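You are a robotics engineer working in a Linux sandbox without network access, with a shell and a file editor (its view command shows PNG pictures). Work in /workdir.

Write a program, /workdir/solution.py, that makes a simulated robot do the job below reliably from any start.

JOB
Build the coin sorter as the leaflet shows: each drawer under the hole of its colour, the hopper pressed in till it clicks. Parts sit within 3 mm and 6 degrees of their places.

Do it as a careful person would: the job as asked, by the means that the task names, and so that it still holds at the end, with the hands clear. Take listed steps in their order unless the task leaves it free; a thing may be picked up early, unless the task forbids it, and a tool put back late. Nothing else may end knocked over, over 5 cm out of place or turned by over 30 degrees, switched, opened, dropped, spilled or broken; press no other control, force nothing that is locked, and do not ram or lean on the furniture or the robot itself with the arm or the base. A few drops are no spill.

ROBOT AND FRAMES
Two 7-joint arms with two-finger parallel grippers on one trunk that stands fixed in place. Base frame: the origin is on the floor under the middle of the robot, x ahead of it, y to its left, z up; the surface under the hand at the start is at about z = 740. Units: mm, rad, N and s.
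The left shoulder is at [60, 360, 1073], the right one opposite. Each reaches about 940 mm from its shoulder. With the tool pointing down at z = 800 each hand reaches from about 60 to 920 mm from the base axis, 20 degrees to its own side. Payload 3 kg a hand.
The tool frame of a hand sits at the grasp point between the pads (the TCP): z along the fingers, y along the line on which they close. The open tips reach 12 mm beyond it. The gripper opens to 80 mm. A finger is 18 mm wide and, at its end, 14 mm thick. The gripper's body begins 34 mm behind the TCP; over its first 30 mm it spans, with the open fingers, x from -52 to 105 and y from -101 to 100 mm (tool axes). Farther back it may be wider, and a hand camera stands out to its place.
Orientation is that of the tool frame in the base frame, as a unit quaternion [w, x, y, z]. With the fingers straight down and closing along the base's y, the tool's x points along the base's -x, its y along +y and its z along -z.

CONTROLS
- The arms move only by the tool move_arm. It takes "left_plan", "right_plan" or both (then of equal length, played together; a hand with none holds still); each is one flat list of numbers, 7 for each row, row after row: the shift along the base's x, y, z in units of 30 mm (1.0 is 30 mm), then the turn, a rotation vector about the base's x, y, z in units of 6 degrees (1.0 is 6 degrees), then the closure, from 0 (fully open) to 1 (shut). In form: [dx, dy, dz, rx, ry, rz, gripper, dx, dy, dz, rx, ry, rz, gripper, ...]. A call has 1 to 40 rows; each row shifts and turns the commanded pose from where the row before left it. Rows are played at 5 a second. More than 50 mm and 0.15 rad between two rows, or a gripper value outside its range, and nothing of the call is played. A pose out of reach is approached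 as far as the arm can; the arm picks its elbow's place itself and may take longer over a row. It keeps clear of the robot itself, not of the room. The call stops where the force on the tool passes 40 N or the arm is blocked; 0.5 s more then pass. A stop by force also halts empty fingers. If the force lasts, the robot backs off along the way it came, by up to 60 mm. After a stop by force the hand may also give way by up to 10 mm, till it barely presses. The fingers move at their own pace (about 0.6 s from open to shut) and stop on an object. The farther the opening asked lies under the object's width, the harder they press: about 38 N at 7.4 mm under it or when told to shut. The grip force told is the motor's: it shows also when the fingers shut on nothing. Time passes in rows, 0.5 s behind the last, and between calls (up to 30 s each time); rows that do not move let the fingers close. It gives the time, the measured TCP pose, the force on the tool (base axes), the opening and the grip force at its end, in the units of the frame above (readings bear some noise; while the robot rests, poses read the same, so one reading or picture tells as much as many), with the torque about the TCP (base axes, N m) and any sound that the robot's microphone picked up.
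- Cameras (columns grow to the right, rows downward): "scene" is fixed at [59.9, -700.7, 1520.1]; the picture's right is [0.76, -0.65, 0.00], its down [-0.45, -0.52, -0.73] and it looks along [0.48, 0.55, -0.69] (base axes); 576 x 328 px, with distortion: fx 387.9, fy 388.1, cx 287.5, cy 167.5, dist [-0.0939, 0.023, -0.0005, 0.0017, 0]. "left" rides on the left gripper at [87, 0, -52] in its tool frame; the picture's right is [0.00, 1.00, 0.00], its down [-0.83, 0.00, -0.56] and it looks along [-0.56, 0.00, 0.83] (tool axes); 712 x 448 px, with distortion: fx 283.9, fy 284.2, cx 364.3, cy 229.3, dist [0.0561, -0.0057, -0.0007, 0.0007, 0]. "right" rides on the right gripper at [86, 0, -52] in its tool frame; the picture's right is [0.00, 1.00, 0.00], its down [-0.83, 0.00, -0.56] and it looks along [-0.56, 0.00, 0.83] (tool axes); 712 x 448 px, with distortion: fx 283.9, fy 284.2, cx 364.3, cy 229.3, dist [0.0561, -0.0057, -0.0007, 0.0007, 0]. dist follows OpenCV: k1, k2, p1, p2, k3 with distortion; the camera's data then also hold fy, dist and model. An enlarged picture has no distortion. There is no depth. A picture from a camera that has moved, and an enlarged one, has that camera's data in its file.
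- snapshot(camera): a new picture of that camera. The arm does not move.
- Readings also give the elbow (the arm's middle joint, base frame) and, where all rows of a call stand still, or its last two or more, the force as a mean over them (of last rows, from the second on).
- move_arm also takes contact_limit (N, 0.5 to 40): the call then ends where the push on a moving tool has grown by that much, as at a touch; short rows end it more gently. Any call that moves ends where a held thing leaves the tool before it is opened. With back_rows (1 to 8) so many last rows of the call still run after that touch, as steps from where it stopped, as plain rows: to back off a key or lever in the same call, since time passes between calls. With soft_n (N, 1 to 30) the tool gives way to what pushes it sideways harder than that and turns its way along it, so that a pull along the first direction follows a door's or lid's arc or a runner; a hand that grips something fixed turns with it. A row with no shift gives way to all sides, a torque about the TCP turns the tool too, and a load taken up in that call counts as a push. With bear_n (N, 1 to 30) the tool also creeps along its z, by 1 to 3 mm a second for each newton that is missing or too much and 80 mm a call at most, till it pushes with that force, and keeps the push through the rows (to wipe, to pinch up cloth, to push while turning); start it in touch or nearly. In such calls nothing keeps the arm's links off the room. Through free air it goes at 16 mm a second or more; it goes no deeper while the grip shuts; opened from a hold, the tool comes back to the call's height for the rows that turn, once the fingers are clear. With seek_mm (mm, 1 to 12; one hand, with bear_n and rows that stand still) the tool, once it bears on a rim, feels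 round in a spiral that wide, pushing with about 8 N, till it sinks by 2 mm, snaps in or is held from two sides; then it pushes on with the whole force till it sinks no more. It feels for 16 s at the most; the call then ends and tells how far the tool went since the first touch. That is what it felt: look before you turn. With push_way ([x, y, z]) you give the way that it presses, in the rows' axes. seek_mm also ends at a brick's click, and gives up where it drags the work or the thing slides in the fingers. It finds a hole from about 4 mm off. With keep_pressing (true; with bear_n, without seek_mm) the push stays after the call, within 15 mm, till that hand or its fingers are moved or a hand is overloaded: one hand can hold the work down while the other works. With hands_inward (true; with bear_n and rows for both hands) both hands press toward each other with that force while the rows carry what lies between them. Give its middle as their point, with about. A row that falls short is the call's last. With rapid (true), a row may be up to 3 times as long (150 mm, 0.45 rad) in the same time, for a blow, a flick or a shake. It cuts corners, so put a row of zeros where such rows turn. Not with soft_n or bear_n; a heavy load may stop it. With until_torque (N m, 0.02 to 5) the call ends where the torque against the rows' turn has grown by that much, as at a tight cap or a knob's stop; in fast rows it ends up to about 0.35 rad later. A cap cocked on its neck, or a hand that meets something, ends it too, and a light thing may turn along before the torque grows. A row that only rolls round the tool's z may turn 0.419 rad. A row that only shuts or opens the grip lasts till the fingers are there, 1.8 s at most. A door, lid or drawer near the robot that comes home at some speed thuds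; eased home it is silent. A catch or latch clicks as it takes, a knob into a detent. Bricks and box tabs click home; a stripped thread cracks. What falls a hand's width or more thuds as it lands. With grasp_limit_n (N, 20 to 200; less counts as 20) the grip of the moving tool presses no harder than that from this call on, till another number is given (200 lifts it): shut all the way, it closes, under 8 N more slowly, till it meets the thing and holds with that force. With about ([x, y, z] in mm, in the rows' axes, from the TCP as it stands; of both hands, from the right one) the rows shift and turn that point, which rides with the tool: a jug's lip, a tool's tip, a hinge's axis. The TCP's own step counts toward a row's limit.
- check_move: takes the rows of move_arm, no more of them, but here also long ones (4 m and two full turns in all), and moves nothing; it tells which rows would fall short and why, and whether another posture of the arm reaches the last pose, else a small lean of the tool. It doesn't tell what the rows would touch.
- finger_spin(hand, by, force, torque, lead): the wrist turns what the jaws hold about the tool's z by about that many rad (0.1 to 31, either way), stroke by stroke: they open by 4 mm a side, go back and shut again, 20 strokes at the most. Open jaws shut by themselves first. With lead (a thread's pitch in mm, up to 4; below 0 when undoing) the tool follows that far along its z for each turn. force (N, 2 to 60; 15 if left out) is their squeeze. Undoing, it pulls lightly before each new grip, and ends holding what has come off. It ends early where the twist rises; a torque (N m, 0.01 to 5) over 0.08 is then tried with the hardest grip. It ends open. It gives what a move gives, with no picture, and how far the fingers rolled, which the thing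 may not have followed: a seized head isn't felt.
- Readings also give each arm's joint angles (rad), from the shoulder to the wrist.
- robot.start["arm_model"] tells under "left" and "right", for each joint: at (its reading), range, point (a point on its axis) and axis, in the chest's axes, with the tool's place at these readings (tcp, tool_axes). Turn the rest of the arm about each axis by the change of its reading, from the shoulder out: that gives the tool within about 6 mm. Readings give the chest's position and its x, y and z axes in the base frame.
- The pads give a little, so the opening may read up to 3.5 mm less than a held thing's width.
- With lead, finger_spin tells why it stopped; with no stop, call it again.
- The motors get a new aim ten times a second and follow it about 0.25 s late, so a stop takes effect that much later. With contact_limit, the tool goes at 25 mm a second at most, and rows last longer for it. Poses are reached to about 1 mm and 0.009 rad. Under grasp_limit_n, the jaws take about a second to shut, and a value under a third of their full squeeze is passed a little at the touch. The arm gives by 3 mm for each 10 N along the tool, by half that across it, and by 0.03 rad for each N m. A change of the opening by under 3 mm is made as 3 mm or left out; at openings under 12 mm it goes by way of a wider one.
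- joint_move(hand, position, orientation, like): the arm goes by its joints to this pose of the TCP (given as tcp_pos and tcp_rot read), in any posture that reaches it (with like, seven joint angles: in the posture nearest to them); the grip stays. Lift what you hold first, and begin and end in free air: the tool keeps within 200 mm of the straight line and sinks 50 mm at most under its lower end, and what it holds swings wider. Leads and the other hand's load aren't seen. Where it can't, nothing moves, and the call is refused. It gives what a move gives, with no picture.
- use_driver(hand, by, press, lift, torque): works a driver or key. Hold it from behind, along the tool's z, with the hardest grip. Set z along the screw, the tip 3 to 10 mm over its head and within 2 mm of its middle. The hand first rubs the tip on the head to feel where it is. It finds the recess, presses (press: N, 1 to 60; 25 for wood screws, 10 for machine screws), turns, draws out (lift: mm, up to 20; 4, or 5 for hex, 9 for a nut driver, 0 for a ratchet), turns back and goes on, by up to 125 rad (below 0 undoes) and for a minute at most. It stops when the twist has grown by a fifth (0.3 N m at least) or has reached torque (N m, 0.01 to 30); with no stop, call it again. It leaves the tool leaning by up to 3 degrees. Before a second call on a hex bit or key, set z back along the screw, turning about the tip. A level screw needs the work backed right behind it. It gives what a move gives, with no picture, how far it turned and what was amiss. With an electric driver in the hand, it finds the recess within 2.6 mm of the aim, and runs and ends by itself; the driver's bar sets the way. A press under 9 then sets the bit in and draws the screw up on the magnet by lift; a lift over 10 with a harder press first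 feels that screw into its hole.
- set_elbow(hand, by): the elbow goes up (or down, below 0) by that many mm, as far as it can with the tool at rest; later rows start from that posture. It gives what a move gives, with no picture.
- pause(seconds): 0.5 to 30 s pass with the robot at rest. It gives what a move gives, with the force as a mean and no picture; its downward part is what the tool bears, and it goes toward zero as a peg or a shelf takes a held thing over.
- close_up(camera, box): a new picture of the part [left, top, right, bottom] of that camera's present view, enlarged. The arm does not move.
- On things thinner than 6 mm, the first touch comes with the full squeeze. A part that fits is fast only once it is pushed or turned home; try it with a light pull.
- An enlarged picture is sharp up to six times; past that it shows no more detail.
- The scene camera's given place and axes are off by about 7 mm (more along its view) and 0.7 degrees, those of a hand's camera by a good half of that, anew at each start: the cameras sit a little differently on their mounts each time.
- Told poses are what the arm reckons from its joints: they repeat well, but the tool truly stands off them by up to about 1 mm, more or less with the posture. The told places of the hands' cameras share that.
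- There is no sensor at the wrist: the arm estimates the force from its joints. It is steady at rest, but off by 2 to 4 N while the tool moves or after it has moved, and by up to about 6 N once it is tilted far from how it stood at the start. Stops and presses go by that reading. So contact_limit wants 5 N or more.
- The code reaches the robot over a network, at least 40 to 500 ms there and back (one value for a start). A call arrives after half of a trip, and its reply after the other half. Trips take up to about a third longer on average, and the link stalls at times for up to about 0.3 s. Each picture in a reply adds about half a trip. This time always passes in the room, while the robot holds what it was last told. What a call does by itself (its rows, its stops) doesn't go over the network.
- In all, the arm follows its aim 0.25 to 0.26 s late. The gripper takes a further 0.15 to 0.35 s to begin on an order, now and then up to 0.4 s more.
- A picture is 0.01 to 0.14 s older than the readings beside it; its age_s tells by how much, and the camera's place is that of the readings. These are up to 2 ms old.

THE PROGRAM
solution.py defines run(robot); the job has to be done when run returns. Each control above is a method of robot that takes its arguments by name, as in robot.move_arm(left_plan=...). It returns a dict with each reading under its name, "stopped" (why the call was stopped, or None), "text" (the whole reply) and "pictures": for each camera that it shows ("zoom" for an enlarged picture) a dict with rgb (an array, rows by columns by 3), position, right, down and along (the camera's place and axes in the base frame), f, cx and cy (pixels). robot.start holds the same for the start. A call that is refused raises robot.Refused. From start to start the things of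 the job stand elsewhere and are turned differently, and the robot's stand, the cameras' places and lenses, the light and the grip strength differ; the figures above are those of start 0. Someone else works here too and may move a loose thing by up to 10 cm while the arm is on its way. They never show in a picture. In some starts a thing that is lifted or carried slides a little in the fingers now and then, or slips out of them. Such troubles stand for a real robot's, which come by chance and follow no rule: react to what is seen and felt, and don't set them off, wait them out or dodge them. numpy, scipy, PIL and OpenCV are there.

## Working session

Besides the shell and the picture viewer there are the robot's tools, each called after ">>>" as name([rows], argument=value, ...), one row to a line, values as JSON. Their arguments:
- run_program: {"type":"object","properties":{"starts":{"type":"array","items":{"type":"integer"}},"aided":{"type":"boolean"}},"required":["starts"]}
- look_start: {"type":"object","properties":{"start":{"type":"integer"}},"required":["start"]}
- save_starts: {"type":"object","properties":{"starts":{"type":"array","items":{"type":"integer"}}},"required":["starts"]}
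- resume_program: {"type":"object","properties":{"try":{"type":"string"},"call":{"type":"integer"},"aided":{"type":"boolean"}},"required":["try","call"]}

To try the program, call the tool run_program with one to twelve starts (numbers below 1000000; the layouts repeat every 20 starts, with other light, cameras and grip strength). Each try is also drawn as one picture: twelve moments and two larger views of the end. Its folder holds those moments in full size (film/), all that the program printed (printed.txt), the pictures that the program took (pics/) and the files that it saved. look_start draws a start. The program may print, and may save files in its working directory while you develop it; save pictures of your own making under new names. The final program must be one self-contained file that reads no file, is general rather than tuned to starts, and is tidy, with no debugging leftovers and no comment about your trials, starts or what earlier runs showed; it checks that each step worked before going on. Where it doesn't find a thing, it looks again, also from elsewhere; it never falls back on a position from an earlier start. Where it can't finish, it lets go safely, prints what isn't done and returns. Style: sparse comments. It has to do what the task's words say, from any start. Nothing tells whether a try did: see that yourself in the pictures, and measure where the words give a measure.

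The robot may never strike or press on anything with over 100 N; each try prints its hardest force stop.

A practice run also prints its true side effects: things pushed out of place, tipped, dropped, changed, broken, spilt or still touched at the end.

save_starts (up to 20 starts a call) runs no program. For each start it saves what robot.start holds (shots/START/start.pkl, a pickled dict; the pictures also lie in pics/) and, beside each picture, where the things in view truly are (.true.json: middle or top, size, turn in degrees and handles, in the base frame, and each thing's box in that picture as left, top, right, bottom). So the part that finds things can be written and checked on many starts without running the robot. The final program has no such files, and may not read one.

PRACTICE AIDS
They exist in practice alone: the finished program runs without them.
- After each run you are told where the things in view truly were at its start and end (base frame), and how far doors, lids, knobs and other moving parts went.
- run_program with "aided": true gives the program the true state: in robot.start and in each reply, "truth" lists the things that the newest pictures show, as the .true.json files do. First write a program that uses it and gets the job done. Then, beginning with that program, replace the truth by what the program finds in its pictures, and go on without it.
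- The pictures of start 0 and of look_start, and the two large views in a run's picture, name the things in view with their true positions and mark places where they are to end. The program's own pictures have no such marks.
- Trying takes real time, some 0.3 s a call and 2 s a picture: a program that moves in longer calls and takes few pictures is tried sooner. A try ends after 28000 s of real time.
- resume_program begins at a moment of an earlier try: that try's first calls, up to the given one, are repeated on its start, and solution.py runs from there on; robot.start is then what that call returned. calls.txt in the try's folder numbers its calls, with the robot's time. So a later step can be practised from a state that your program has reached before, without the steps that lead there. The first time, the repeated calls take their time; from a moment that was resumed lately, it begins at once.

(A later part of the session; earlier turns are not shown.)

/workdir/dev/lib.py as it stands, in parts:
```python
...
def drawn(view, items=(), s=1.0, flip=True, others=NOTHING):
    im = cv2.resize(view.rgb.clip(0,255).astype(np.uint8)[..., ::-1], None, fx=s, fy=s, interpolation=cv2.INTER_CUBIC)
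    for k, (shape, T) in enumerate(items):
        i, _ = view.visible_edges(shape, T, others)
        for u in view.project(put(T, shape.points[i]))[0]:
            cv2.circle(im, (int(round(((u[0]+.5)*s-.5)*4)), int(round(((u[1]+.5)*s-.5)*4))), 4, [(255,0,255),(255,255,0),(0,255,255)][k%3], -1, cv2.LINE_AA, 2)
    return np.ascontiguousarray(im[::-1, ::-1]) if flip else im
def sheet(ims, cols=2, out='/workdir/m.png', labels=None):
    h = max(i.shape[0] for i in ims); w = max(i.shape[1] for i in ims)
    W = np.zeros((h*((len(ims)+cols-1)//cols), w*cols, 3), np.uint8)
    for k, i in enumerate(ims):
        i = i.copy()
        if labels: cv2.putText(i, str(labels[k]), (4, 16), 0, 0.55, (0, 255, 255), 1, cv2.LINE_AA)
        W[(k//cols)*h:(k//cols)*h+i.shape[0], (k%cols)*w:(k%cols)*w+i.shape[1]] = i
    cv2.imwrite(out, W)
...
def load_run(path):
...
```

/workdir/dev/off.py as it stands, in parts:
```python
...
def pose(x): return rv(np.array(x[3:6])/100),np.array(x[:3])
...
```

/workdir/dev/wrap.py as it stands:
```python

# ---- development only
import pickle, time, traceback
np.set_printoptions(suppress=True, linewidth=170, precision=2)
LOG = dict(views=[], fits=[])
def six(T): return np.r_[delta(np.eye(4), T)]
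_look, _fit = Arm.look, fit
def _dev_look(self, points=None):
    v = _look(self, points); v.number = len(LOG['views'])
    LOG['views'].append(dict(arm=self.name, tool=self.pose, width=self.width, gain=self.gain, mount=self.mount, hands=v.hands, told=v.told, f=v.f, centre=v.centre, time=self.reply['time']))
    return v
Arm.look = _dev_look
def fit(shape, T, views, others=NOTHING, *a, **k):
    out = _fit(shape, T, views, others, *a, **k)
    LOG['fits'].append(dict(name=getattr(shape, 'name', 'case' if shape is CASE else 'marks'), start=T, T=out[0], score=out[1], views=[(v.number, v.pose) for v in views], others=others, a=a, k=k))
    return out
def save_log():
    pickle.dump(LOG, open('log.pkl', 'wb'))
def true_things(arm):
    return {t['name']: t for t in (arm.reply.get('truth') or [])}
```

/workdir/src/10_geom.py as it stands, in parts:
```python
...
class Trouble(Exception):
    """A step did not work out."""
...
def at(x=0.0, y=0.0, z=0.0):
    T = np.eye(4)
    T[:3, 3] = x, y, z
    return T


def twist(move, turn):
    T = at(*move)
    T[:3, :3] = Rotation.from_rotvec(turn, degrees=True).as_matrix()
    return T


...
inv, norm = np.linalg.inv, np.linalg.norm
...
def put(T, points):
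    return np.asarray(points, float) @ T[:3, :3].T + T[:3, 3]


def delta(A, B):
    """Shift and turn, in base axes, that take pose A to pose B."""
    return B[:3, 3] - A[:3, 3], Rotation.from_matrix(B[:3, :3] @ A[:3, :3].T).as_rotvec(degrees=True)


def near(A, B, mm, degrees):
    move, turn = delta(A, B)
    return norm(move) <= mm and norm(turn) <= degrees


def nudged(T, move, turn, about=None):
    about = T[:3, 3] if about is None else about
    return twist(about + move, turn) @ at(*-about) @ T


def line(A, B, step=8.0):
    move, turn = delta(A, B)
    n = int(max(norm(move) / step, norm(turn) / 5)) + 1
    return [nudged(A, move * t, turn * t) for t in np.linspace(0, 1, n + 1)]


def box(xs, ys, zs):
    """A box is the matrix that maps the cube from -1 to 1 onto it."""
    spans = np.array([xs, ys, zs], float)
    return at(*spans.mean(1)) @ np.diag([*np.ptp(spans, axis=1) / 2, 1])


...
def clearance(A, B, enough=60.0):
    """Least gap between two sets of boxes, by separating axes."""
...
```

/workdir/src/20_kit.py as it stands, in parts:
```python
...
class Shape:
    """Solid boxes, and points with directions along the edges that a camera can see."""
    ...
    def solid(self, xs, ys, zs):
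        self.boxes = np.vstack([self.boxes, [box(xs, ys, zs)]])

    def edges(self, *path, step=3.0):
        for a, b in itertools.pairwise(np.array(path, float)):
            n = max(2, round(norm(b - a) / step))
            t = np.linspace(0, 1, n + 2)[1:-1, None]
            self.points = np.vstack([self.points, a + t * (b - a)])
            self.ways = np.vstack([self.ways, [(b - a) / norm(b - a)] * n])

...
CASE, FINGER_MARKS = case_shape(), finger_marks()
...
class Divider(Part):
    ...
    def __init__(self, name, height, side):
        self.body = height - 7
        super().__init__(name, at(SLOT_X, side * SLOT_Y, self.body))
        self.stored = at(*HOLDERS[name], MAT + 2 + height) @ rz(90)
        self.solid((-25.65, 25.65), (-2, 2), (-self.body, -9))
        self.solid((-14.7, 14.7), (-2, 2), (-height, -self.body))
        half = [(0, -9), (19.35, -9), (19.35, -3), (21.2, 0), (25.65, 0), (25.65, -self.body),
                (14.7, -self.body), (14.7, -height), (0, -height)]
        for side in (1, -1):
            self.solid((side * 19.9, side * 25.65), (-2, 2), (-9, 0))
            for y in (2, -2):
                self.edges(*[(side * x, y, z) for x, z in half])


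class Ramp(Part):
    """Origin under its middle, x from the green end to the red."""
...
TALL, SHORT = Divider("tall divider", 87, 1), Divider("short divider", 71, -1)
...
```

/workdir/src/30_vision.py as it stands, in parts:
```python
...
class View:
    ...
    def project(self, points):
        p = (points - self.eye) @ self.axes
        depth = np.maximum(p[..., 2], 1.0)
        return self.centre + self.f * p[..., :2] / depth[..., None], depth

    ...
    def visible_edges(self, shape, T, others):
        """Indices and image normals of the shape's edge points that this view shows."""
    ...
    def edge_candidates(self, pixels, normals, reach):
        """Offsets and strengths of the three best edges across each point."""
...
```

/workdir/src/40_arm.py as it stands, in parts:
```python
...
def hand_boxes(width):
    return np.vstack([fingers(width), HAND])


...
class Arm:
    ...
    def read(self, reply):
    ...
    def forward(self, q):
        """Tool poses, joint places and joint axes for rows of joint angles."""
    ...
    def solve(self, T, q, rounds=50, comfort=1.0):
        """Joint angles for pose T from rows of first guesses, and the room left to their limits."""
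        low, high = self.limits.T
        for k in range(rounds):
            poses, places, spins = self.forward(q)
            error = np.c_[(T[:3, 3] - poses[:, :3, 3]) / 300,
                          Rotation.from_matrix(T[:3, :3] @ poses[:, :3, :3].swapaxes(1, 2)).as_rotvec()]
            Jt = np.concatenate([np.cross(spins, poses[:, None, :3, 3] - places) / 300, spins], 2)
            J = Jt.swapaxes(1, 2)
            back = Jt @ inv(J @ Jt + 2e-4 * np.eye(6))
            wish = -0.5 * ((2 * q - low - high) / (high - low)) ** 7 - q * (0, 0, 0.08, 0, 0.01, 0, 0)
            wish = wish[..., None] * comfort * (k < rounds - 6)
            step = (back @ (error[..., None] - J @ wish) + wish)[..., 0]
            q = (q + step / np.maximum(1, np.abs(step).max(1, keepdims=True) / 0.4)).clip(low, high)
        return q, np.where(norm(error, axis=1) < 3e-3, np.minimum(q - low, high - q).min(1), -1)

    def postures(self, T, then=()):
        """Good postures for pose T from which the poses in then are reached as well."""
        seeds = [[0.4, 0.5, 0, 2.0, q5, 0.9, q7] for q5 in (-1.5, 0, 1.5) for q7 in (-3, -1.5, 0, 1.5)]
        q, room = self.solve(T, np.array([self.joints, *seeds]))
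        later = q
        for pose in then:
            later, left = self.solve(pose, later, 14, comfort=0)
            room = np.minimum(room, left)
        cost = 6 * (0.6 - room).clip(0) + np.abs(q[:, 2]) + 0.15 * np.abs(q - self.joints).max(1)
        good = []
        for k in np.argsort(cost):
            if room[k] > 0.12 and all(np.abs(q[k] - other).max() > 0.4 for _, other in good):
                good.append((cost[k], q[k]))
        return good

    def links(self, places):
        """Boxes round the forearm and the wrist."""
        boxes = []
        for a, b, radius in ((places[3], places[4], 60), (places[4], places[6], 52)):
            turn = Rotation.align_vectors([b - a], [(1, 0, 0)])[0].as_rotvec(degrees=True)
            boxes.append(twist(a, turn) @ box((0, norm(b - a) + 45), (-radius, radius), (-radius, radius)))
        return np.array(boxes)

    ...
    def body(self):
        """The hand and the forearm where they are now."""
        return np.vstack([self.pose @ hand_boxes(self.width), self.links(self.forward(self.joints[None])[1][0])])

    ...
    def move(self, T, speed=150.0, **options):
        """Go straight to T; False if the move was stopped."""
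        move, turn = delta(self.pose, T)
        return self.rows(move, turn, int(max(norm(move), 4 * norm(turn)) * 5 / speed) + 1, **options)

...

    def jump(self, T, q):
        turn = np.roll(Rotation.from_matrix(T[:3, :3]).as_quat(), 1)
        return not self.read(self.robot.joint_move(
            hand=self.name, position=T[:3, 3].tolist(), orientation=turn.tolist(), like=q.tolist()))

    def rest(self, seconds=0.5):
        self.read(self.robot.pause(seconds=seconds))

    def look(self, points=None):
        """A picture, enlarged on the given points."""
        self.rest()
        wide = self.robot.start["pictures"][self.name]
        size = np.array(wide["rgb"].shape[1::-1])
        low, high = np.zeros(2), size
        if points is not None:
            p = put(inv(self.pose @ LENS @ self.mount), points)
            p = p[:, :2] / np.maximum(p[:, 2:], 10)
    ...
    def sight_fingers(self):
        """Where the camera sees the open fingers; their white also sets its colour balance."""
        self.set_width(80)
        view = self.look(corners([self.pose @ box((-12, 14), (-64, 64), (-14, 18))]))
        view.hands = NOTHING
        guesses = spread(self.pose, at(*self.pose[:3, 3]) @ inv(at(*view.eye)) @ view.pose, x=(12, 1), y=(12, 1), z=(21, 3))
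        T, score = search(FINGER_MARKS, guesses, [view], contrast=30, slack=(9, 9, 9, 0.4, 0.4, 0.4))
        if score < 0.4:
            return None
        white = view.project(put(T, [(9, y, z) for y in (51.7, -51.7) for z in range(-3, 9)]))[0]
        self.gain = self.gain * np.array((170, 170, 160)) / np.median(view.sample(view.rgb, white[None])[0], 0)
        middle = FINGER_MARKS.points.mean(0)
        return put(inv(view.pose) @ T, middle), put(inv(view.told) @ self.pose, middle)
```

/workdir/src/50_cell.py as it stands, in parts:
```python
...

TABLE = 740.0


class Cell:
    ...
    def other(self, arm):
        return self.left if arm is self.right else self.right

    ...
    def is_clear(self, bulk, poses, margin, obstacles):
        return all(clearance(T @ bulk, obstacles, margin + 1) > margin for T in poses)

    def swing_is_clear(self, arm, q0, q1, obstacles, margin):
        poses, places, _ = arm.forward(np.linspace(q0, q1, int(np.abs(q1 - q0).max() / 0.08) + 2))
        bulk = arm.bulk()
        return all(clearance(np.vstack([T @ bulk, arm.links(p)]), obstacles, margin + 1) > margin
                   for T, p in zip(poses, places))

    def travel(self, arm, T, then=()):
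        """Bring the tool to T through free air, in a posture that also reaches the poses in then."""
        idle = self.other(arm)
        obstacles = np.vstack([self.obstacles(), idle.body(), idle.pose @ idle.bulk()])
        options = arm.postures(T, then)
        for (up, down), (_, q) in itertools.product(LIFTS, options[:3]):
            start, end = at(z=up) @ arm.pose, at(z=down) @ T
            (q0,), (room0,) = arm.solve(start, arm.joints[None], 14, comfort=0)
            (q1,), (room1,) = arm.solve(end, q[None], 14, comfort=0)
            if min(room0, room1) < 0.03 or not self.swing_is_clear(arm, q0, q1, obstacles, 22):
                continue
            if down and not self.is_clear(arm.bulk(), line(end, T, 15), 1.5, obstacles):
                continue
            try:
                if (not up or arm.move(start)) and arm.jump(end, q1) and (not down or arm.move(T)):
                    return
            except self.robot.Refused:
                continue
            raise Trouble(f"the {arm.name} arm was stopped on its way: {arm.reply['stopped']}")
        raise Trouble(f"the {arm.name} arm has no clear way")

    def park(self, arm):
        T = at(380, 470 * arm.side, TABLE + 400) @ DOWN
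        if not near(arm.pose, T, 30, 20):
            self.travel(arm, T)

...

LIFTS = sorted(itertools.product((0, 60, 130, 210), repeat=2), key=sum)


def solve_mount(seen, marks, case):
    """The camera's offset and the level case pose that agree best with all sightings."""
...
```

>>> run_program(starts=[2], aided=true)

```text
start 2: the program crashed; ended at 101 s after 75 calls; force stops 0; side effects: sorter tall is still touched; picture: runs/012_start2/film.png
truly, at the start (base frame, mm): tall divider middle [693.0, 116.0, 792.0], turned -90.0 degrees; short divider middle [608.0, 116.0, 784.0], turned -90.0 degrees; coin ramp middle [567.0, 277.0, 754.0], turned -61.0 degrees; front pane middle [713.0, -311.0, 786.0], turned -90.0 degrees; yellow coin drawer middle [484.0, 31.0, 761.0], turned -90.0 degrees; red coin drawer middle [485.0, -49.0, 761.0], turned -90.0 degrees; green coin drawer middle [444.0, -176.0, 761.0], turned 58.0 degrees; sorter lid middle [604.0, -311.0, 782.0], turned -90.0 degrees; coin hopper middle [464.0, -275.0, 762.0], turned -5.0 degrees; sorter case middle [647.0, -49.0, 806.0], turned -90.0 degrees; sorter kit board middle [588.0, -49.0, 753.0], turned -90.0 degrees
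truly, at the end (base frame, mm): tall divider middle [694.0, 116.0, 1437.0], turned -90.0 degrees; short divider middle [608.0, 116.0, 784.0], turned -90.0 degrees; coin ramp middle [567.0, 277.0, 754.0], turned -61.0 degrees; front pane middle [713.0, -311.0, 786.0], turned -90.0 degrees; yellow coin drawer middle [484.0, 31.0, 761.0], turned -90.0 degrees; red coin drawer middle [485.0, -49.0, 761.0], turned -90.0 degrees; green coin drawer middle [444.0, -176.0, 761.0], turned 58.0 degrees; sorter lid middle [604.0, -311.0, 782.0], turned -90.0 degrees; coin hopper middle [464.0, -275.0, 762.0], turned -5.0 degrees
right [-0.41 -0.36 -1.26 -0.01  0.77  0.15] [646.8  -48.01 758.17   0.     0.     0.17] [1.19 1.27 1.33] 27.1
left [ 0.44 -4.85  3.72 -0.41  0.07 -0.3 ] [647.33 -48.88 758.73   0.     0.    -0.  ] [0.93 1.04 1.1 ] 54.7
divider [ 0.28  0.1  -0.08 -0.12  0.12 -0.02] 1.0
True
divider [ 0.34  0.08 -0.29  0.02  0.14 -0.01] 0.979805 [-0.41  0.21  0.07 -0.17 -0.    0.04]
time: 79.7
left_tcp_pos: [693.4, 134.6, 820.1]
left_tcp_rot: [-0.365, -0.606, 0.607, -0.362]
left_ft_force: [-0.8, 1.3, 1.8]
left_mean force: [-0.69, 1.23, 1.81]
left_wrist_torque: [0.07, -0.26, 0.0]
left_grip_width: 3.7
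left_grasp_force: 29.0
left_joint angles: [0.056, 0.801, 0.086, 1.702, 1.302, 1.07, 0.737]
left_elbow: [342.8, 337.0, 1234.1]
right_tcp_pos: [379.7, -469.7, 1139.9]
right_tcp_rot: [0.001, 0.0, 1.0, 0.0]
right_ft_force: [1.3, -1.3, 0.4]
right_mean force: [1.34, -1.4, 0.43]
right_wrist_torque: [0.22, 0.12, -0.1]
right_grip_width: 80.1
right_grasp_force: 0.0
right_joint angles: [-0.269, -0.709, -0.049, 2.541, -0.033, 1.307, -0.297]
right_elbow: [-79.0, -325.9, 1367.0]
left joints allow a turn about the tool's z of: [5.411, -1.222]
chest position: [0.1, 0.1, 1073.0]
chest axes: [[1.0, 0.0, 0.0], [0.0, 1.0, 0.0], [0.0, 0.0, 1.0]]
3.7 [-3.4  1.8  0.9]
Traceback (most recent call last):
  File "solution.py", line 888, in run
    c.travel(L, hover, [at(z=-125) @ hover])
    ~~~~~~~~^^^^^^^^^^^^^^^^^^^^^^^^^^^^^^^^
  File "solution.py", line 768, in travel
    raise Trouble(f"the {arm.name} arm has no clear way")
<run_path>.Trouble: the left arm has no clear way
```

```bash
cd /workdir && tail -22 runs/012_start2/calls.txt | cut -c1-250; python3 - <<'EOF'
exec(open('dev/lib.py').read())
log,V=load_run('runs/012_start2')
F=log['fits']
sheet([drawn(V[-3],[(TALL,F[-2]['T'])],others=F[-2]['others']),drawn(V[-2],[(TALL,F[-1]['T'])],others=F[-2]['others']),drawn(V[-1]),drawn(V[0],[(FINGER_MARKS,F[0]['T'])])])
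EOF
```

```text
42 67.5 s move_arm
43 68.5 s move_arm
44 69.6 s move_arm
45 72.0 s move_arm
46 73.1 s move_arm
47 74.2 s move_arm
48 75.2 s move_arm
49 76.3 s move_arm
50 77.6 s pause
51 78.0 s close_up
52 79.7 s move_arm
53 81.5 s move_arm
54 83.2 s move_arm
55 84.6 s pause
56 84.9 s close_up
57 86.7 s move_arm
58 89.4 s move_arm
59 91.2 s move_arm
60 93.2 s move_arm
61 95.5 s move_arm
62 97.7 s move_arm
63 100.9 s move_arm
```

View /workdir/m.png

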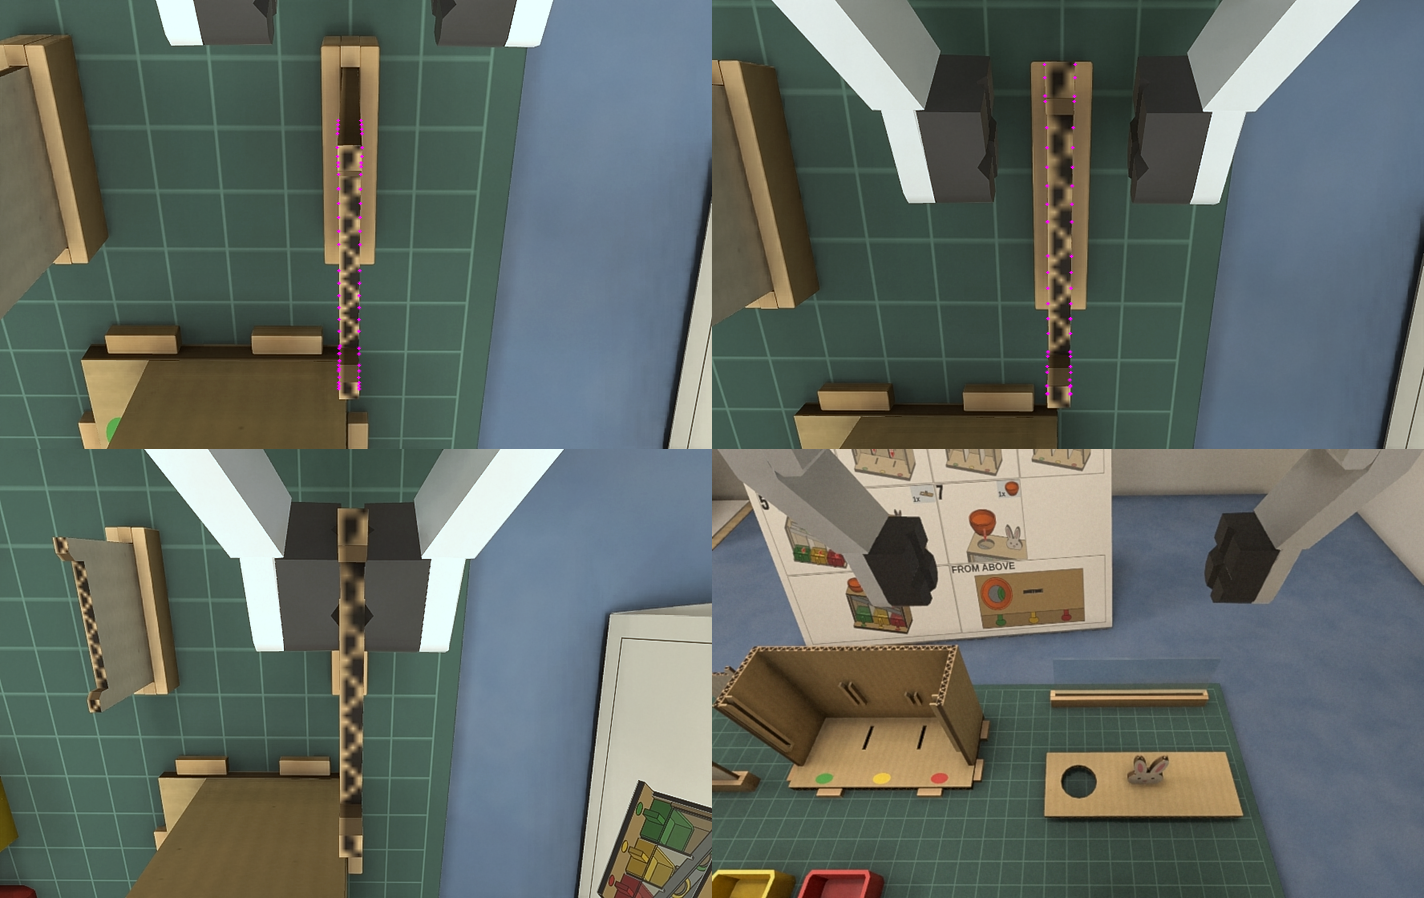

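```bash
cd /workdir && python3 - <<'EOF'
s=open('src/50_cell.py').read()
s=s.replace('''        options = arm.postures(T, then)
''','''        options, here = arm.postures(T, then), arm.pose
''')
s=s.replace("start, end = at(z=up) @ arm.pose, at(z=down) @ T","start, end = at(z=up) @ here, at(z=down) @ T")
s=s.replace("if (not up or arm.move(start)) and","if (near(arm.pose, start, 3, 3) or arm.move(start)) and")
open('src/50_cell.py','w').write(s)
s=open('src/40_arm.py').read()
s=s.replace("np.array((170, 170, 160))","np.array((142, 140, 128))")
open('src/40_arm.py','w').write(s)
s=open('src/20_kit.py').read()
s=s.replace('''            for y in (2, -2):
                self.edges(*[(side * x, y, z) for x, z in half])
''','''            for y in (2, -2):
                self.edges(*[(side * x, y, z) for x, z in half])
            for x, z in half[1:-1]:
                self.edges((side * x, -2, z), (side * x, 2, z), step=1)
''')
open('src/20_kit.py','w').write(s)
EOF
cat >> dev/wrap.py <<'EOF'
_jump = Arm.jump
def _dev_jump(self, T, q):
    try:
        return _jump(self, T, q)
    except self.robot.Refused as e:
        print('REFUSED', self.name, self.pose[:3, 3], T[:3, 3], self.joints, q, str(e)[:300]); raise
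Arm.jump = _dev_jump
EOF
./mk dev/t1.py
```

```text
(no output)
```

>>> run_program(starts=[2], aided=true)

```text
start 2: the program crashed; ended at 109 s after 84 calls; force stops 0; side effects: sorter tall is still touched; picture: runs/013_start2/film.png
truly, at the start (base frame, mm): tall divider middle [693.0, 116.0, 792.0], turned -90.0 degrees; short divider middle [608.0, 116.0, 784.0], turned -90.0 degrees; coin ramp middle [567.0, 277.0, 754.0], turned -61.0 degrees; front pane middle [713.0, -311.0, 786.0], turned -90.0 degrees; yellow coin drawer middle [484.0, 31.0, 761.0], turned -90.0 degrees; red coin drawer middle [485.0, -49.0, 761.0], turned -90.0 degrees; green coin drawer middle [444.0, -176.0, 761.0], turned 58.0 degrees; sorter lid middle [604.0, -311.0, 782.0], turned -90.0 degrees; coin hopper middle [464.0, -275.0, 762.0], turned -5.0 degrees; sorter case middle [647.0, -49.0, 806.0], turned -90.0 degrees; sorter kit board middle [588.0, -49.0, 753.0], turned -90.0 degrees
truly, at the end (base frame, mm): tall divider middle [694.0, 116.0, 1087.0], turned -90.0 degrees; short divider middle [608.0, 116.0, 784.0], turned -90.0 degrees; coin ramp middle [567.0, 277.0, 754.0], turned -61.0 degrees; front pane middle [713.0, -311.0, 786.0], turned -90.0 degrees; yellow coin drawer middle [484.0, 31.0, 761.0], turned -90.0 degrees; red coin drawer middle [485.0, -49.0, 761.0], turned -90.0 degrees; green coin drawer middle [444.0, -176.0, 761.0], turned 58.0 degrees; sorter lid middle [604.0, -311.0, 782.0], turned -90.0 degrees; coin hopper middle [464.0, -275.0, 762.0], turned -5.0 degrees; sorter case middle [647.0, -49.0, 806.0], turned -90.0 degrees; sorter leaflet middle [923.0, -83.0, 873.0], turned -84.0 degrees; sorter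 kit board middle [588.0, -49.0, 753.0], turned -90.0 degrees
ED left [694.1 134.2 967.7] [ 640.57  -19.85 1157.59] [0.06 0.52 0.07 1.79 1.23 1.15 0.95] [ 0.68  0.13 -0.06  1.94 -1.42  0.55 -1.4 ] it found no way there; nothing moved
REFUSED left [694.1 134.2 967.7] [ 640.57  -19.85 1157.59] [0.06 0.52 0.07 1.79 1.23 1.15 0.95] [ 1.93  0.68 -1.49  2.07 -0.15  0.1  -2.18] it found no way there; nothing moved
REFUSED left [ 694.4  133.9 1115.2] [ 640.57  -19.85 1007.59] [0.05 0.33 0.07 1.72 1.14 1.26 1.2 ] [ 0.69  0.33 -0.06  1.97 -1.8   0.55 -0.94] it found no way there; nothing moved
REFUSED left [ 694.2  134.5 1037.3] [ 640.57  -19.85 1157.59] [0.05 0.41 0.08 1.78 1.18 1.19 1.07] [ 0.68  0.13 -0.06  1.94 -1.42  0.55 -1.4 ] it found no way there; nothing moved
REFUSED left [ 694.2  134.5 1037.3] [ 640.57  -19.85 1157.59] [0.05 0.41 0.08 1.78 1.18 1.19 1.07] [ 1.93  0.68 -1.49  2.07 -0.15  0.1  -2.18] it found no way there; nothing moved
REFUSED left [ 694.2  134.5 1037.3] [ 640.57  -19.85 1157.59] [0.05 0.41 0.08 1.78 1.18 1.19 1.07] [ 1.94  0.86 -1.48  2.04  0.54  0.13 -2.71] it found no way there; nothing moved
REFUSED left [ 694.2  133.5 1116.2] [ 640.57  -19.85 1077.59] [0.04 0.33 0.07 1.72 1.14 1.26 1.2 ] [ 0.69  0.23 -0.06  1.97 -1.63  0.54 -1.15] it found no way there; nothing moved
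REFUSED left [ 694.2  133.5 1116.2] [ 640.57  -19.85 1077.59] [0.04 0.33 0.07 1.72 1.14 1.26 1.2 ] [ 1.84  0.81 -1.37  2.13 -0.1  -0.04 -2.1 ] it found no way there; nothing moved
REFUSED left [ 694.2  133.5 1116.2] [ 640.57  -19.85 1157.59] [0.04 0.33 0.07 1.72 1.14 1.26 1.2 ] [ 0.68  0.13 -0.06  1.94 -1.42  0.55 -1.4 ] it found no way there; nothing moved
REFUSED left [ 694.2  133.5 1116.2] [ 640.57  -19.85 1157.59] [0.04 0.33 0.07 1.72 1.14 1.26 1.2 ] [ 1.93  0.68 -1.49  2.07 -0.15  0.1  -2.18] it found no way there; nothing moved
REFUSED left [ 694.2  133.5 1116.2] [ 640.57  -19.85 1157.59] [0.04 0.33 0.07 1.72 1.14 1.26 1.2 ] [ 1.94  0.86 -1.48  2.04  0.54  0.13 -2.71] it found no way there; nothing moved
Traceback (most recent call last):
  File "solution.py", line 897, in run
    c.travel(L, hover, [at(z=-125) @ hover])
    ~~~~~~~~^^^^^^^^^^^^^^^^^^^^^^^^^^^^^^^^
  File "solution.py", line 770, in travel
    raise Trouble(f"the {arm.name} arm has no clear way")
<run_path>.Trouble: the left arm has no clear way
```

```bash
cd /workdir && python3 - <<'EOF'
s=open('src/40_arm.py').read()
a=s.index("    def postures(self"); b=s.index("    def links(self")
s=s[:a]+'''    def follow(self, poses, q):
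        """Joint angles along a row of poses for each first posture, and the least room on the way."""
        path, room = [], 9.0
        for T in poses:
            q, left = self.solve(T, q, 6, comfort=0)
            path.append(q)
            room = np.minimum(room, left)
        return np.array(path), room

    def strain(self, q, room):
        return 6 * (0.6 - room).clip(0) + np.abs(q[:, 2])

    def postures(self, T, then=()):
        """Good postures for pose T, best first, from which the poses in then are reached as well."""
        seeds = [[0.4, 0.5, 0, 2.0, q5, 0.9, q7] for q5 in (-1.5, 0, 1.5) for q7 in (-3, -1.5, 0, 1.5)]
        q, room = self.solve(T, np.array([self.joints, *seeds]))
        if room.max() > 0.12 and len(then):
            room = np.minimum(room, self.follow(route([T, *then], 40), q)[1])
        strain = self.strain(q, room)
        good = []
        for k in np.argsort(strain + 0.15 * np.abs(q - self.joints).max(1)):
            if room[k] > 0.12 and all(np.abs(q[k] - other).max() > 0.4 for _, other in good):
                good.append((strain[k], q[k]))
        return good

'''+s[b:]
a=s.index("    def jump(self"); b=s.index("    def rest(self")
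s=s[:a]+'''    def jump(self, T, q):
        turn = np.roll(Rotation.from_matrix(T[:3, :3]).as_quat(), 1)
        return not self.read(self.robot.joint_move(
            hand=self.name, position=T[:3, 3].tolist(), orientation=turn.tolist(), like=q.tolist()))

    def swing(self, T, q, splits=2):
        """Go to T by the joints, in halves where the robot does not take the way in one."""
        try:
            return self.jump(T, q)
        except self.robot.Refused:
            if not splits:
                raise
        middle = (self.joints + q) / 2
        return self.swing(self.forward(middle[None])[0][0], middle, splits - 1) and self.swing(T, q, splits - 1)

'''+s[b:]
s=s.replace("            poses, places, spins = self.forward(q)\n            error = np.c_[(T[:3, 3] - poses[:, :3, 3]) / 300,\n                          Rotation.from_matrix(T[:3, :3] @ poses[:, :3, :3].swapaxes(1, 2)).as_rotvec()]\n",
"            poses, places, spins = self.forward(q)\n            error = np.c_[(T[:3, 3] - poses[:, :3, 3]) / 300,\n                          Rotation.from_matrix(T[:3, :3] @ poses[:, :3, :3].swapaxes(1, 2)).as_rotvec()]\n            if not comfort and np.abs(error).max() < 1e-3:\n                break\n")
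open('src/40_arm.py','w').write(s)

s=open('src/10_geom.py').read()
a=s.index("def line("); b=s.index("def box(")
s=s[:a]+'''def route(stops, step=8.0):
    """Poses along straight lines from stop to stop."""
    poses = [stops[0]]
    for A, B in itertools.pairwise(stops):
        move, turn = delta(A, B)
        n = int(np.ceil(max(norm(move), 2.5 * norm(turn)) / step))
        poses += [nudged(A, move * k / n, turn * k / n) for k in range(1, n + 1)]
    return poses


'''+s[b:]
open('src/10_geom.py','w').write(s)

s=open('src/50_cell.py').read()
a=s.index("    def swing_is_clear"); b=s.index("    def park(")
s=s[:a]+'''    def arm_is_clear(self, arm, joints, obstacles, margin):
        poses, places, _ = arm.forward(joints)
        bulk = arm.bulk()
        return all(clearance(np.vstack([T @ bulk, arm.links(p)]), obstacles, margin + 1) > margin
                   for T, p in zip(poses, places))

    def ways(self, arm, T, then):
        """Clear ways to T as (start, end, posture), straight ones first; those have no posture."""
        idle = self.other(arm)
        obstacles = np.vstack([self.obstacles(), idle.body(), idle.pose @ idle.bulk()])
        options, here, bulk = arm.postures(T, then), arm.pose, arm.bulk()
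        if not options:
            return
        leeway = min(1.5, clearance(here @ bulk, obstacles) - 0.5)
        ups = [up for up in LIFTS if self.is_clear(bulk, route([here, at(z=up) @ here], 15), leeway, obstacles)]
        downs = [down for down in LIFTS if self.is_clear(bulk, route([T, at(z=down) @ T], 15), 1.0, obstacles)]
        pairs = [(at(z=up) @ here, at(z=down) @ T) for up, down in sorted(itertools.product(ups, downs), key=sum)]
        for start, end in pairs:
            if not self.is_clear(bulk, route([start, end], 20), 14, obstacles):
                continue
            path, room = arm.follow(route([start, end], 30), arm.follow(route([here, start], 40), arm.joints[None])[0][-1])
            last, left = arm.follow(route([end, T, *then], 40), path[-1])
            if min(room, left) < 0.1 or arm.strain(last[-1], left) > options[0][0] + (1.2 if arm.held else 0.4):
                break
            if self.arm_is_clear(arm, path[:, 0], obstacles, 10):
                yield start, end, None
                break
        for (start, end), (_, q) in itertools.product(pairs, options[:3]):
            (q0,), (room0,) = arm.solve(start, arm.joints[None], 14, comfort=0)
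            (q1,), (room1,) = arm.solve(end, q[None], 14, comfort=0)
            path = np.linspace(q0, q1, int(np.abs(q1 - q0).max() / 0.08) + 2)
            if min(room0, room1) > 0.03 and self.arm_is_clear(arm, path, obstacles, 22):
                yield start, end, q1

    def travel(self, arm, T, then=()):
        """Bring the tool to T through free air, in a posture that also reaches the poses in then."""
        for start, end, q in itertools.islice(self.ways(arm, T, then), 4):
            try:
                done = (near(arm.pose, start, 2, 2) or arm.move(start)) and (
                    arm.move(end, 200) if q is None else arm.swing(end, q))
            except self.robot.Refused:
                continue
            if done and (near(end, T, 2, 2) or arm.move(T)) and near(arm.pose, T, 6, 3):
                return
            raise Trouble(f"the {arm.name} arm did not get through: {arm.reply['stopped']}")
        raise Trouble(f"the {arm.name} arm has no clear way")

'''+s[b:]
s=s.replace("LIFTS = sorted(itertools.product((0, 60, 130, 210), repeat=2), key=sum)\n\n\n","")
s=s.replace("TABLE = 740.0\n","TABLE = 740.0\nLIFTS = (0, 30, 70, 130, 210)\n")
open('src/50_cell.py','w').write(s)
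s=open('src/40_arm.py').read()
s=s.replace("int(max(norm(move), 4 * norm(turn)) * 5 / speed) + 1","int(max(norm(move), 5 * norm(turn)) * 5 / speed) + 1")
open('src/40_arm.py','w').write(s)
EOF
./mk dev/t1.py
```

```text
(no output)
```

>>> run_program(starts=[2], aided=true)

```text
start 2: the program ran to its end; ended at 121 s after 78 calls; force stops 0; side effects: sorter tall is still touched; picture: runs/014_start2/film.png
truly, at the start (base frame, mm): tall divider middle [693.0, 116.0, 792.0], turned -90.0 degrees; short divider middle [608.0, 116.0, 784.0], turned -90.0 degrees; coin ramp middle [567.0, 277.0, 754.0], turned -61.0 degrees; front pane middle [713.0, -311.0, 786.0], turned -90.0 degrees; yellow coin drawer middle [484.0, 31.0, 761.0], turned -90.0 degrees; red coin drawer middle [485.0, -49.0, 761.0], turned -90.0 degrees; green coin drawer middle [444.0, -176.0, 761.0], turned 58.0 degrees; sorter lid middle [604.0, -311.0, 782.0], turned -90.0 degrees; coin hopper middle [464.0, -275.0, 762.0], turned -5.0 degrees; sorter case middle [647.0, -49.0, 806.0], turned -90.0 degrees; sorter kit board middle [588.0, -49.0, 753.0], turned -90.0 degrees
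truly, at the end (base frame, mm): tall divider middle [660.0, -19.0, 858.0], turned 0.0 degrees; short divider middle [608.0, 116.0, 784.0], turned -90.0 degrees; coin ramp middle [567.0, 277.0, 754.0], turned -61.0 degrees; front pane middle [713.0, -311.0, 786.0], turned -90.0 degrees; yellow coin drawer middle [484.0, 31.0, 761.0], turned -90.0 degrees; red coin drawer middle [485.0, -49.0, 761.0], turned -90.0 degrees; green coin drawer middle [444.0, -176.0, 761.0], turned 58.0 degrees; sorter lid middle [604.0, -311.0, 782.0], turned -90.0 degrees; sorter case middle [647.0, -49.0, 806.0], turned -90.0 degrees; sorter kit board middle [588.0, -49.0, 753.0], turned -90.0 degrees; sorter leaflet middle [923.0, -83.0, 873.0], turned -84.0 degrees
right [-0.57 -0.39 -1.23 -0.03  0.8   0.13] [646.86 -48.15 758.24   0.     0.     0.19] [0.9  0.95 0.98] 28.4
left [ 0.52 -4.97  3.6  -0.43  0.06 -0.32] [647.44 -48.71 758.92   0.     0.     0.01] [0.8  0.89 0.92] 59.1
divider [ 1.11  0.04  0.29 -0.44  0.26 -0.05] 0.96758
True
divider [1.34 0.01 0.33 0.12 0.39 0.04] 0.93825424 [-0.01  0.25  0.42 -0.05 -0.23  0.09]
time: 84.3
left_tcp_pos: [693.3, 133.6, 820.8]
left_tcp_rot: [0.367, 0.608, -0.605, 0.359]
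left_ft_force: [-2.6, -0.5, 2.2]
left_mean force: [-2.68, -0.4, 2.24]
left_wrist_torque: [0.39, -0.18, 0.28]
left_grip_width: 3.7
left_grasp_force: 29.5
left_joint angles: [0.049, 0.803, 0.098, 1.7, 1.29, 1.065, 0.752]
left_elbow: [343.9, 338.2, 1234.1]
right_tcp_pos: [380.6, -469.0, 1139.3]
right_tcp_rot: [-0.001, -0.002, 1.0, -0.004]
right_ft_force: [1.6, -1.0, 0.1]
right_mean force: [1.42, -1.12, 0.11]
right_wrist_torque: [0.14, 0.21, -0.01]
right_grip_width: 80.1
right_grasp_force: 0.0
right_joint angles: [-0.234, -0.707, -0.073, 2.539, -0.056, 1.307, -0.279]
right_elbow: [-80.1, -332.9, 1367.1]
left joints allow a turn about the tool's z of: [5.411, -1.222]
chest position: [0.1, 0.1, 1073.0]
chest axes: [[1.0, 0.0, 0.0], [0.0, 1.0, 0.0], [0.0, 0.0, 1.0]]
3.7 [-1.3 -0.9  1.4]
REFUSED left [693.6 133.8 935.5] [ 641.36  -19.42 1016.54] [0.07 0.57 0.07 1.78 1.25 1.13 0.9 ] [ 0.68  0.32 -0.06  1.97 -1.8   0.54 -0.95] it found no way there; nothing moved
60 the right camera cannot get a view
```

```bash
cd /workdir && python3 - <<'EOF'
exec(open('dev/lib.py').read())
log,V=load_run('runs/014_start2'); st=log['state']
L=[v for v in V if v.arm=='left']
T1=L[-2].tool@st['hold']; T2=L[-1].tool@st['hold']
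sheet([drawn(V[-6],[(TALL,T1)]),drawn(V[-5]),drawn(V[-4]),drawn(V[-3]),drawn(V[-2]),drawn(V[-1],[(TALL,T2),(CASE,st['case'])])])
print([v.arm for v in V[-7:]])
EOF
```

```text
['left', 'right', 'right', 'right', 'right', 'left', 'right']
```

View /workdir/m.png

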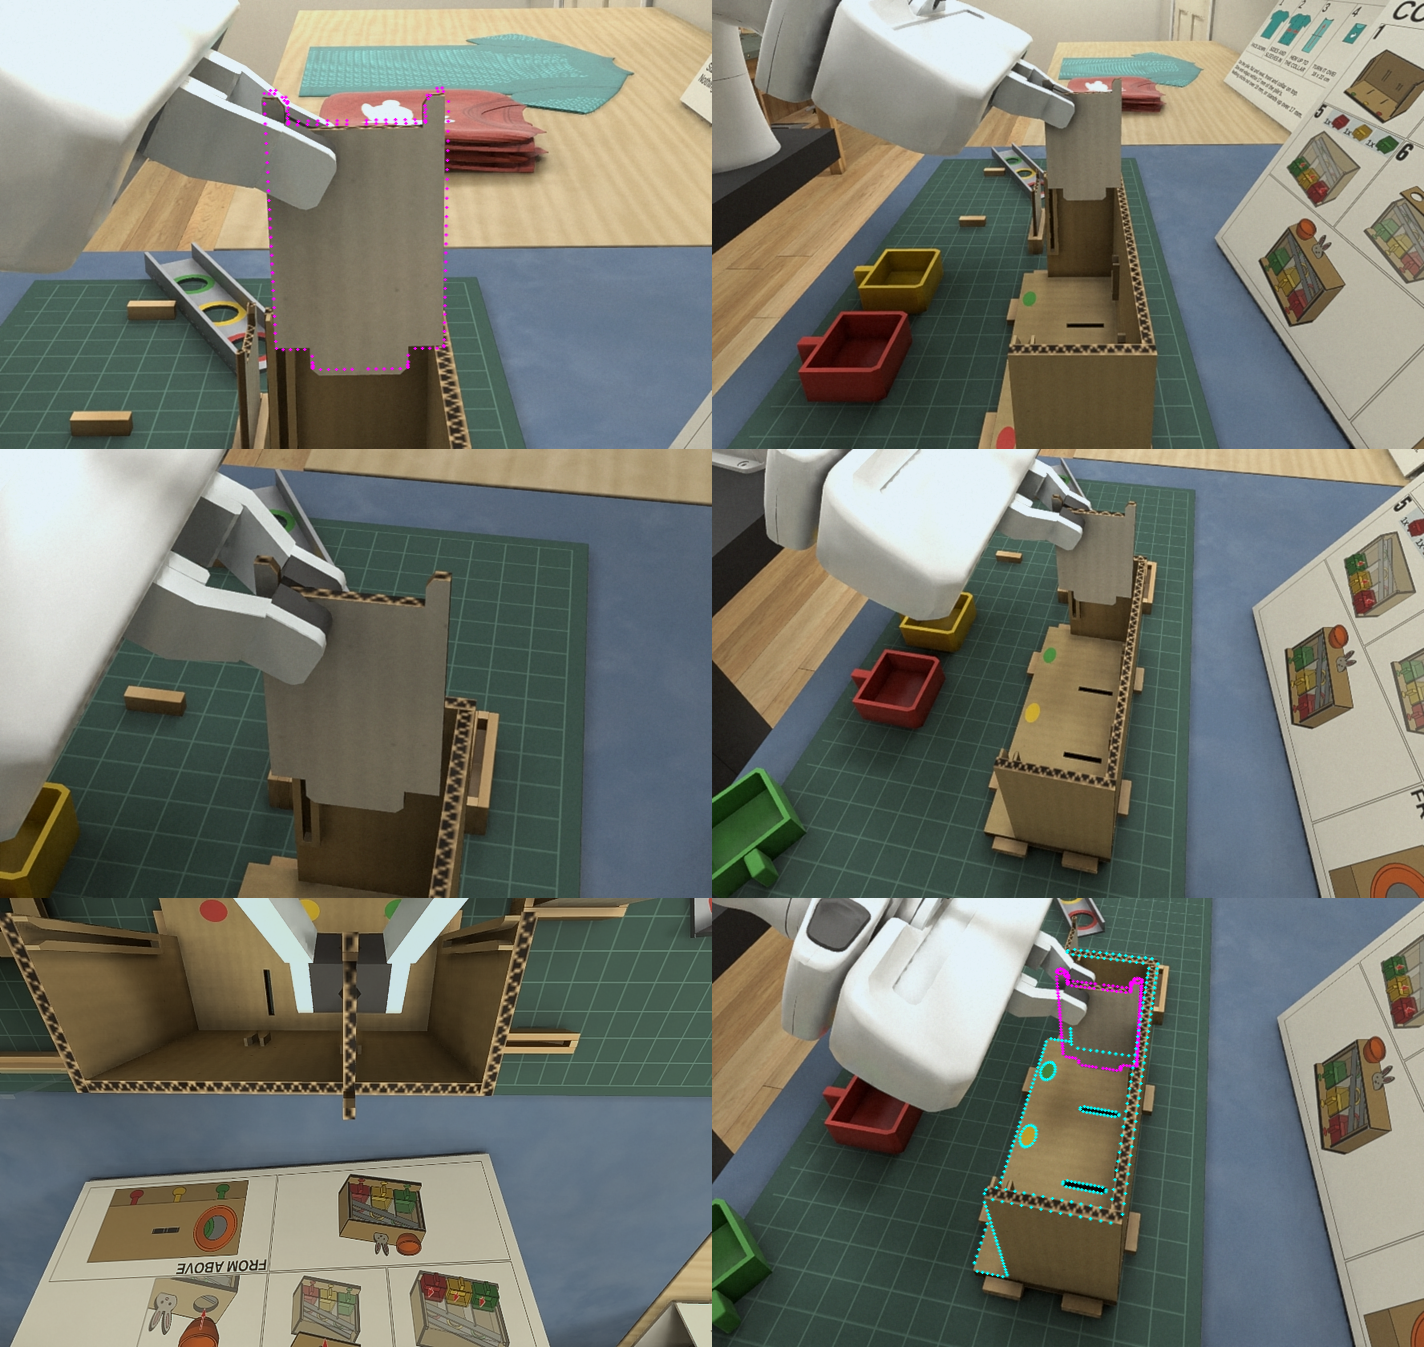

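```bash
cd /workdir && cat >> dev/lib.py <<'EOF'
def measure(build, par, obs, reaches=(4, 3, 2, 2), slack=(2, 2, 2, 1, 1, 1), fixed=()):
    """obs: list of [views, T, others]; build(par) must keep the point count."""
    keys = [k for k in par if k not in fixed]; par = dict(par); T0 = [o[1] for o in obs]
    x = np.r_[[par[k] for k in keys], np.zeros(6 * len(obs))]; x0 = x.copy()
    def un(x):
        p = dict(par); p.update(zip(keys, x))
        return p, [T @ twist(m[:3], m[3:]) for T, m in zip(T0, x[len(keys):].reshape(-1, 6))]
    for reach in reaches:
        p, Ts = un(x); sh = build(p); M = []
        for k, (views, _, others) in enumerate(obs):
            for v in views:
                i, nr = v.visible_edges(sh, Ts[k], others)
                if not len(i): continue
                pix = v.project(put(Ts[k], sh.points[i]))[0]; o, st = v.edge_candidates(pix, nr, reach)
                b = (np.sqrt(st) * np.exp(-0.5 * (o / (0.6 * reach)) ** 2)).argmax(1); r = np.arange(len(i)); ok = st[r, b] > 4
                M.append((k, v, i[ok], nr[ok], ((pix * nr).sum(1) + o[r, b])[ok]))
        def res(x):
            p, Ts = un(x); P = build(p).points
            return np.concatenate([(v.project(put(Ts[k], P[i]))[0] * nr).sum(1) - pl for k, v, i, nr, pl in M] + [(x - x0)[:len(keys)] * 0.1, x[len(keys):] / np.tile(slack, len(obs))])
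        r = least_squares(res, x, loss='cauchy', f_scale=0.6); x = r.x
    p, Ts = un(x); sd = np.sqrt(np.diag(np.linalg.inv(r.jac.T @ r.jac)))
    print('med', np.median(abs(r.fun)).round(2), {k: (round(float(p[k]), 2), round(float(s), 2)) for k, s in zip(keys, sd)}); print(x[len(keys):].reshape(-1, 6))
    return p, Ts
def seg(s, path, n=6):
    for a, b in itertools.pairwise(np.array(path, float)):
        t = np.linspace(0, 1, n + 2)[1:-1, None]; s.points = np.vstack([s.points, a + t * (b - a)]); s.ways = np.vstack([s.ways, [(b - a) / norm(b - a)] * n])
class G:
    def __init__(s, p): s.__dict__.update(p)
EOF
python3 - <<'EOF'
exec(open('dev/lib.py').read())
log,V=load_run('runs/014_start2'); st=log['state']
L=[v for v in V if v.arm=='left']
T1=L[-2].tool@st['hold']
def build(p):
    g=G(p); s=Shape()
    s.solid((-g.w,g.w),(-2,2),(-g.b,-g.nd)); s.solid((-g.tw+2,g.tw-2),(-2,2),(-g.h,-g.b))
    half=[(0,-g.nd),(g.nw,-g.nd),(g.nw,-g.ch),(g.e,0),(g.w,0),(g.w,-g.b),(g.tw,-g.b),(g.tw,-g.h+g.tc),(g.tw-g.tc2,-g.h),(0,-g.h)]
    for side in (1,-1):
        s.solid((side*20,side*g.w),(-2,2),(-9,0))
        for y in (2,-2): seg(s,[(side*x,y,z) for x,z in half],6)
    return s
par=dict(w=25.65,b=79.5,nd=9,nw=19.35,ch=3,e=21.2,tw=14.8,h=87.5,tc=2,tc2=2)
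hand=L[-2].tool@hand_boxes(3.7)
p,Ts=measure(build,par,[[[V[-6]],T1,hand],[[V[-4]],T1,hand]],fixed=('w',),slack=(2,.5,2,.3,1,.3))
im=[drawn(V[k],[(build(p),T)],s=2,others=hand)[100:850,400:1000] for k,T in zip((-6,-4),Ts)]
sheet(im)
EOF
```

```text
med 0.23 {'b': (79.03, 0.48), 'nd': (8.84, 0.12), 'nw': (19.35, 0.08), 'ch': (3.24, 0.41), 'e': (21.35, 0.23), 'tw': (15.13, 0.08), 'h': (88.81, 0.57), 'tc': (2.56, 0.25), 'tc2': (2.63, 0.27)}
[[-0.56  0.   -0.69  0.53 -0.16  0.56]
 [-0.7   0.19 -0.71 -0.07 -0.15  0.21]]
```

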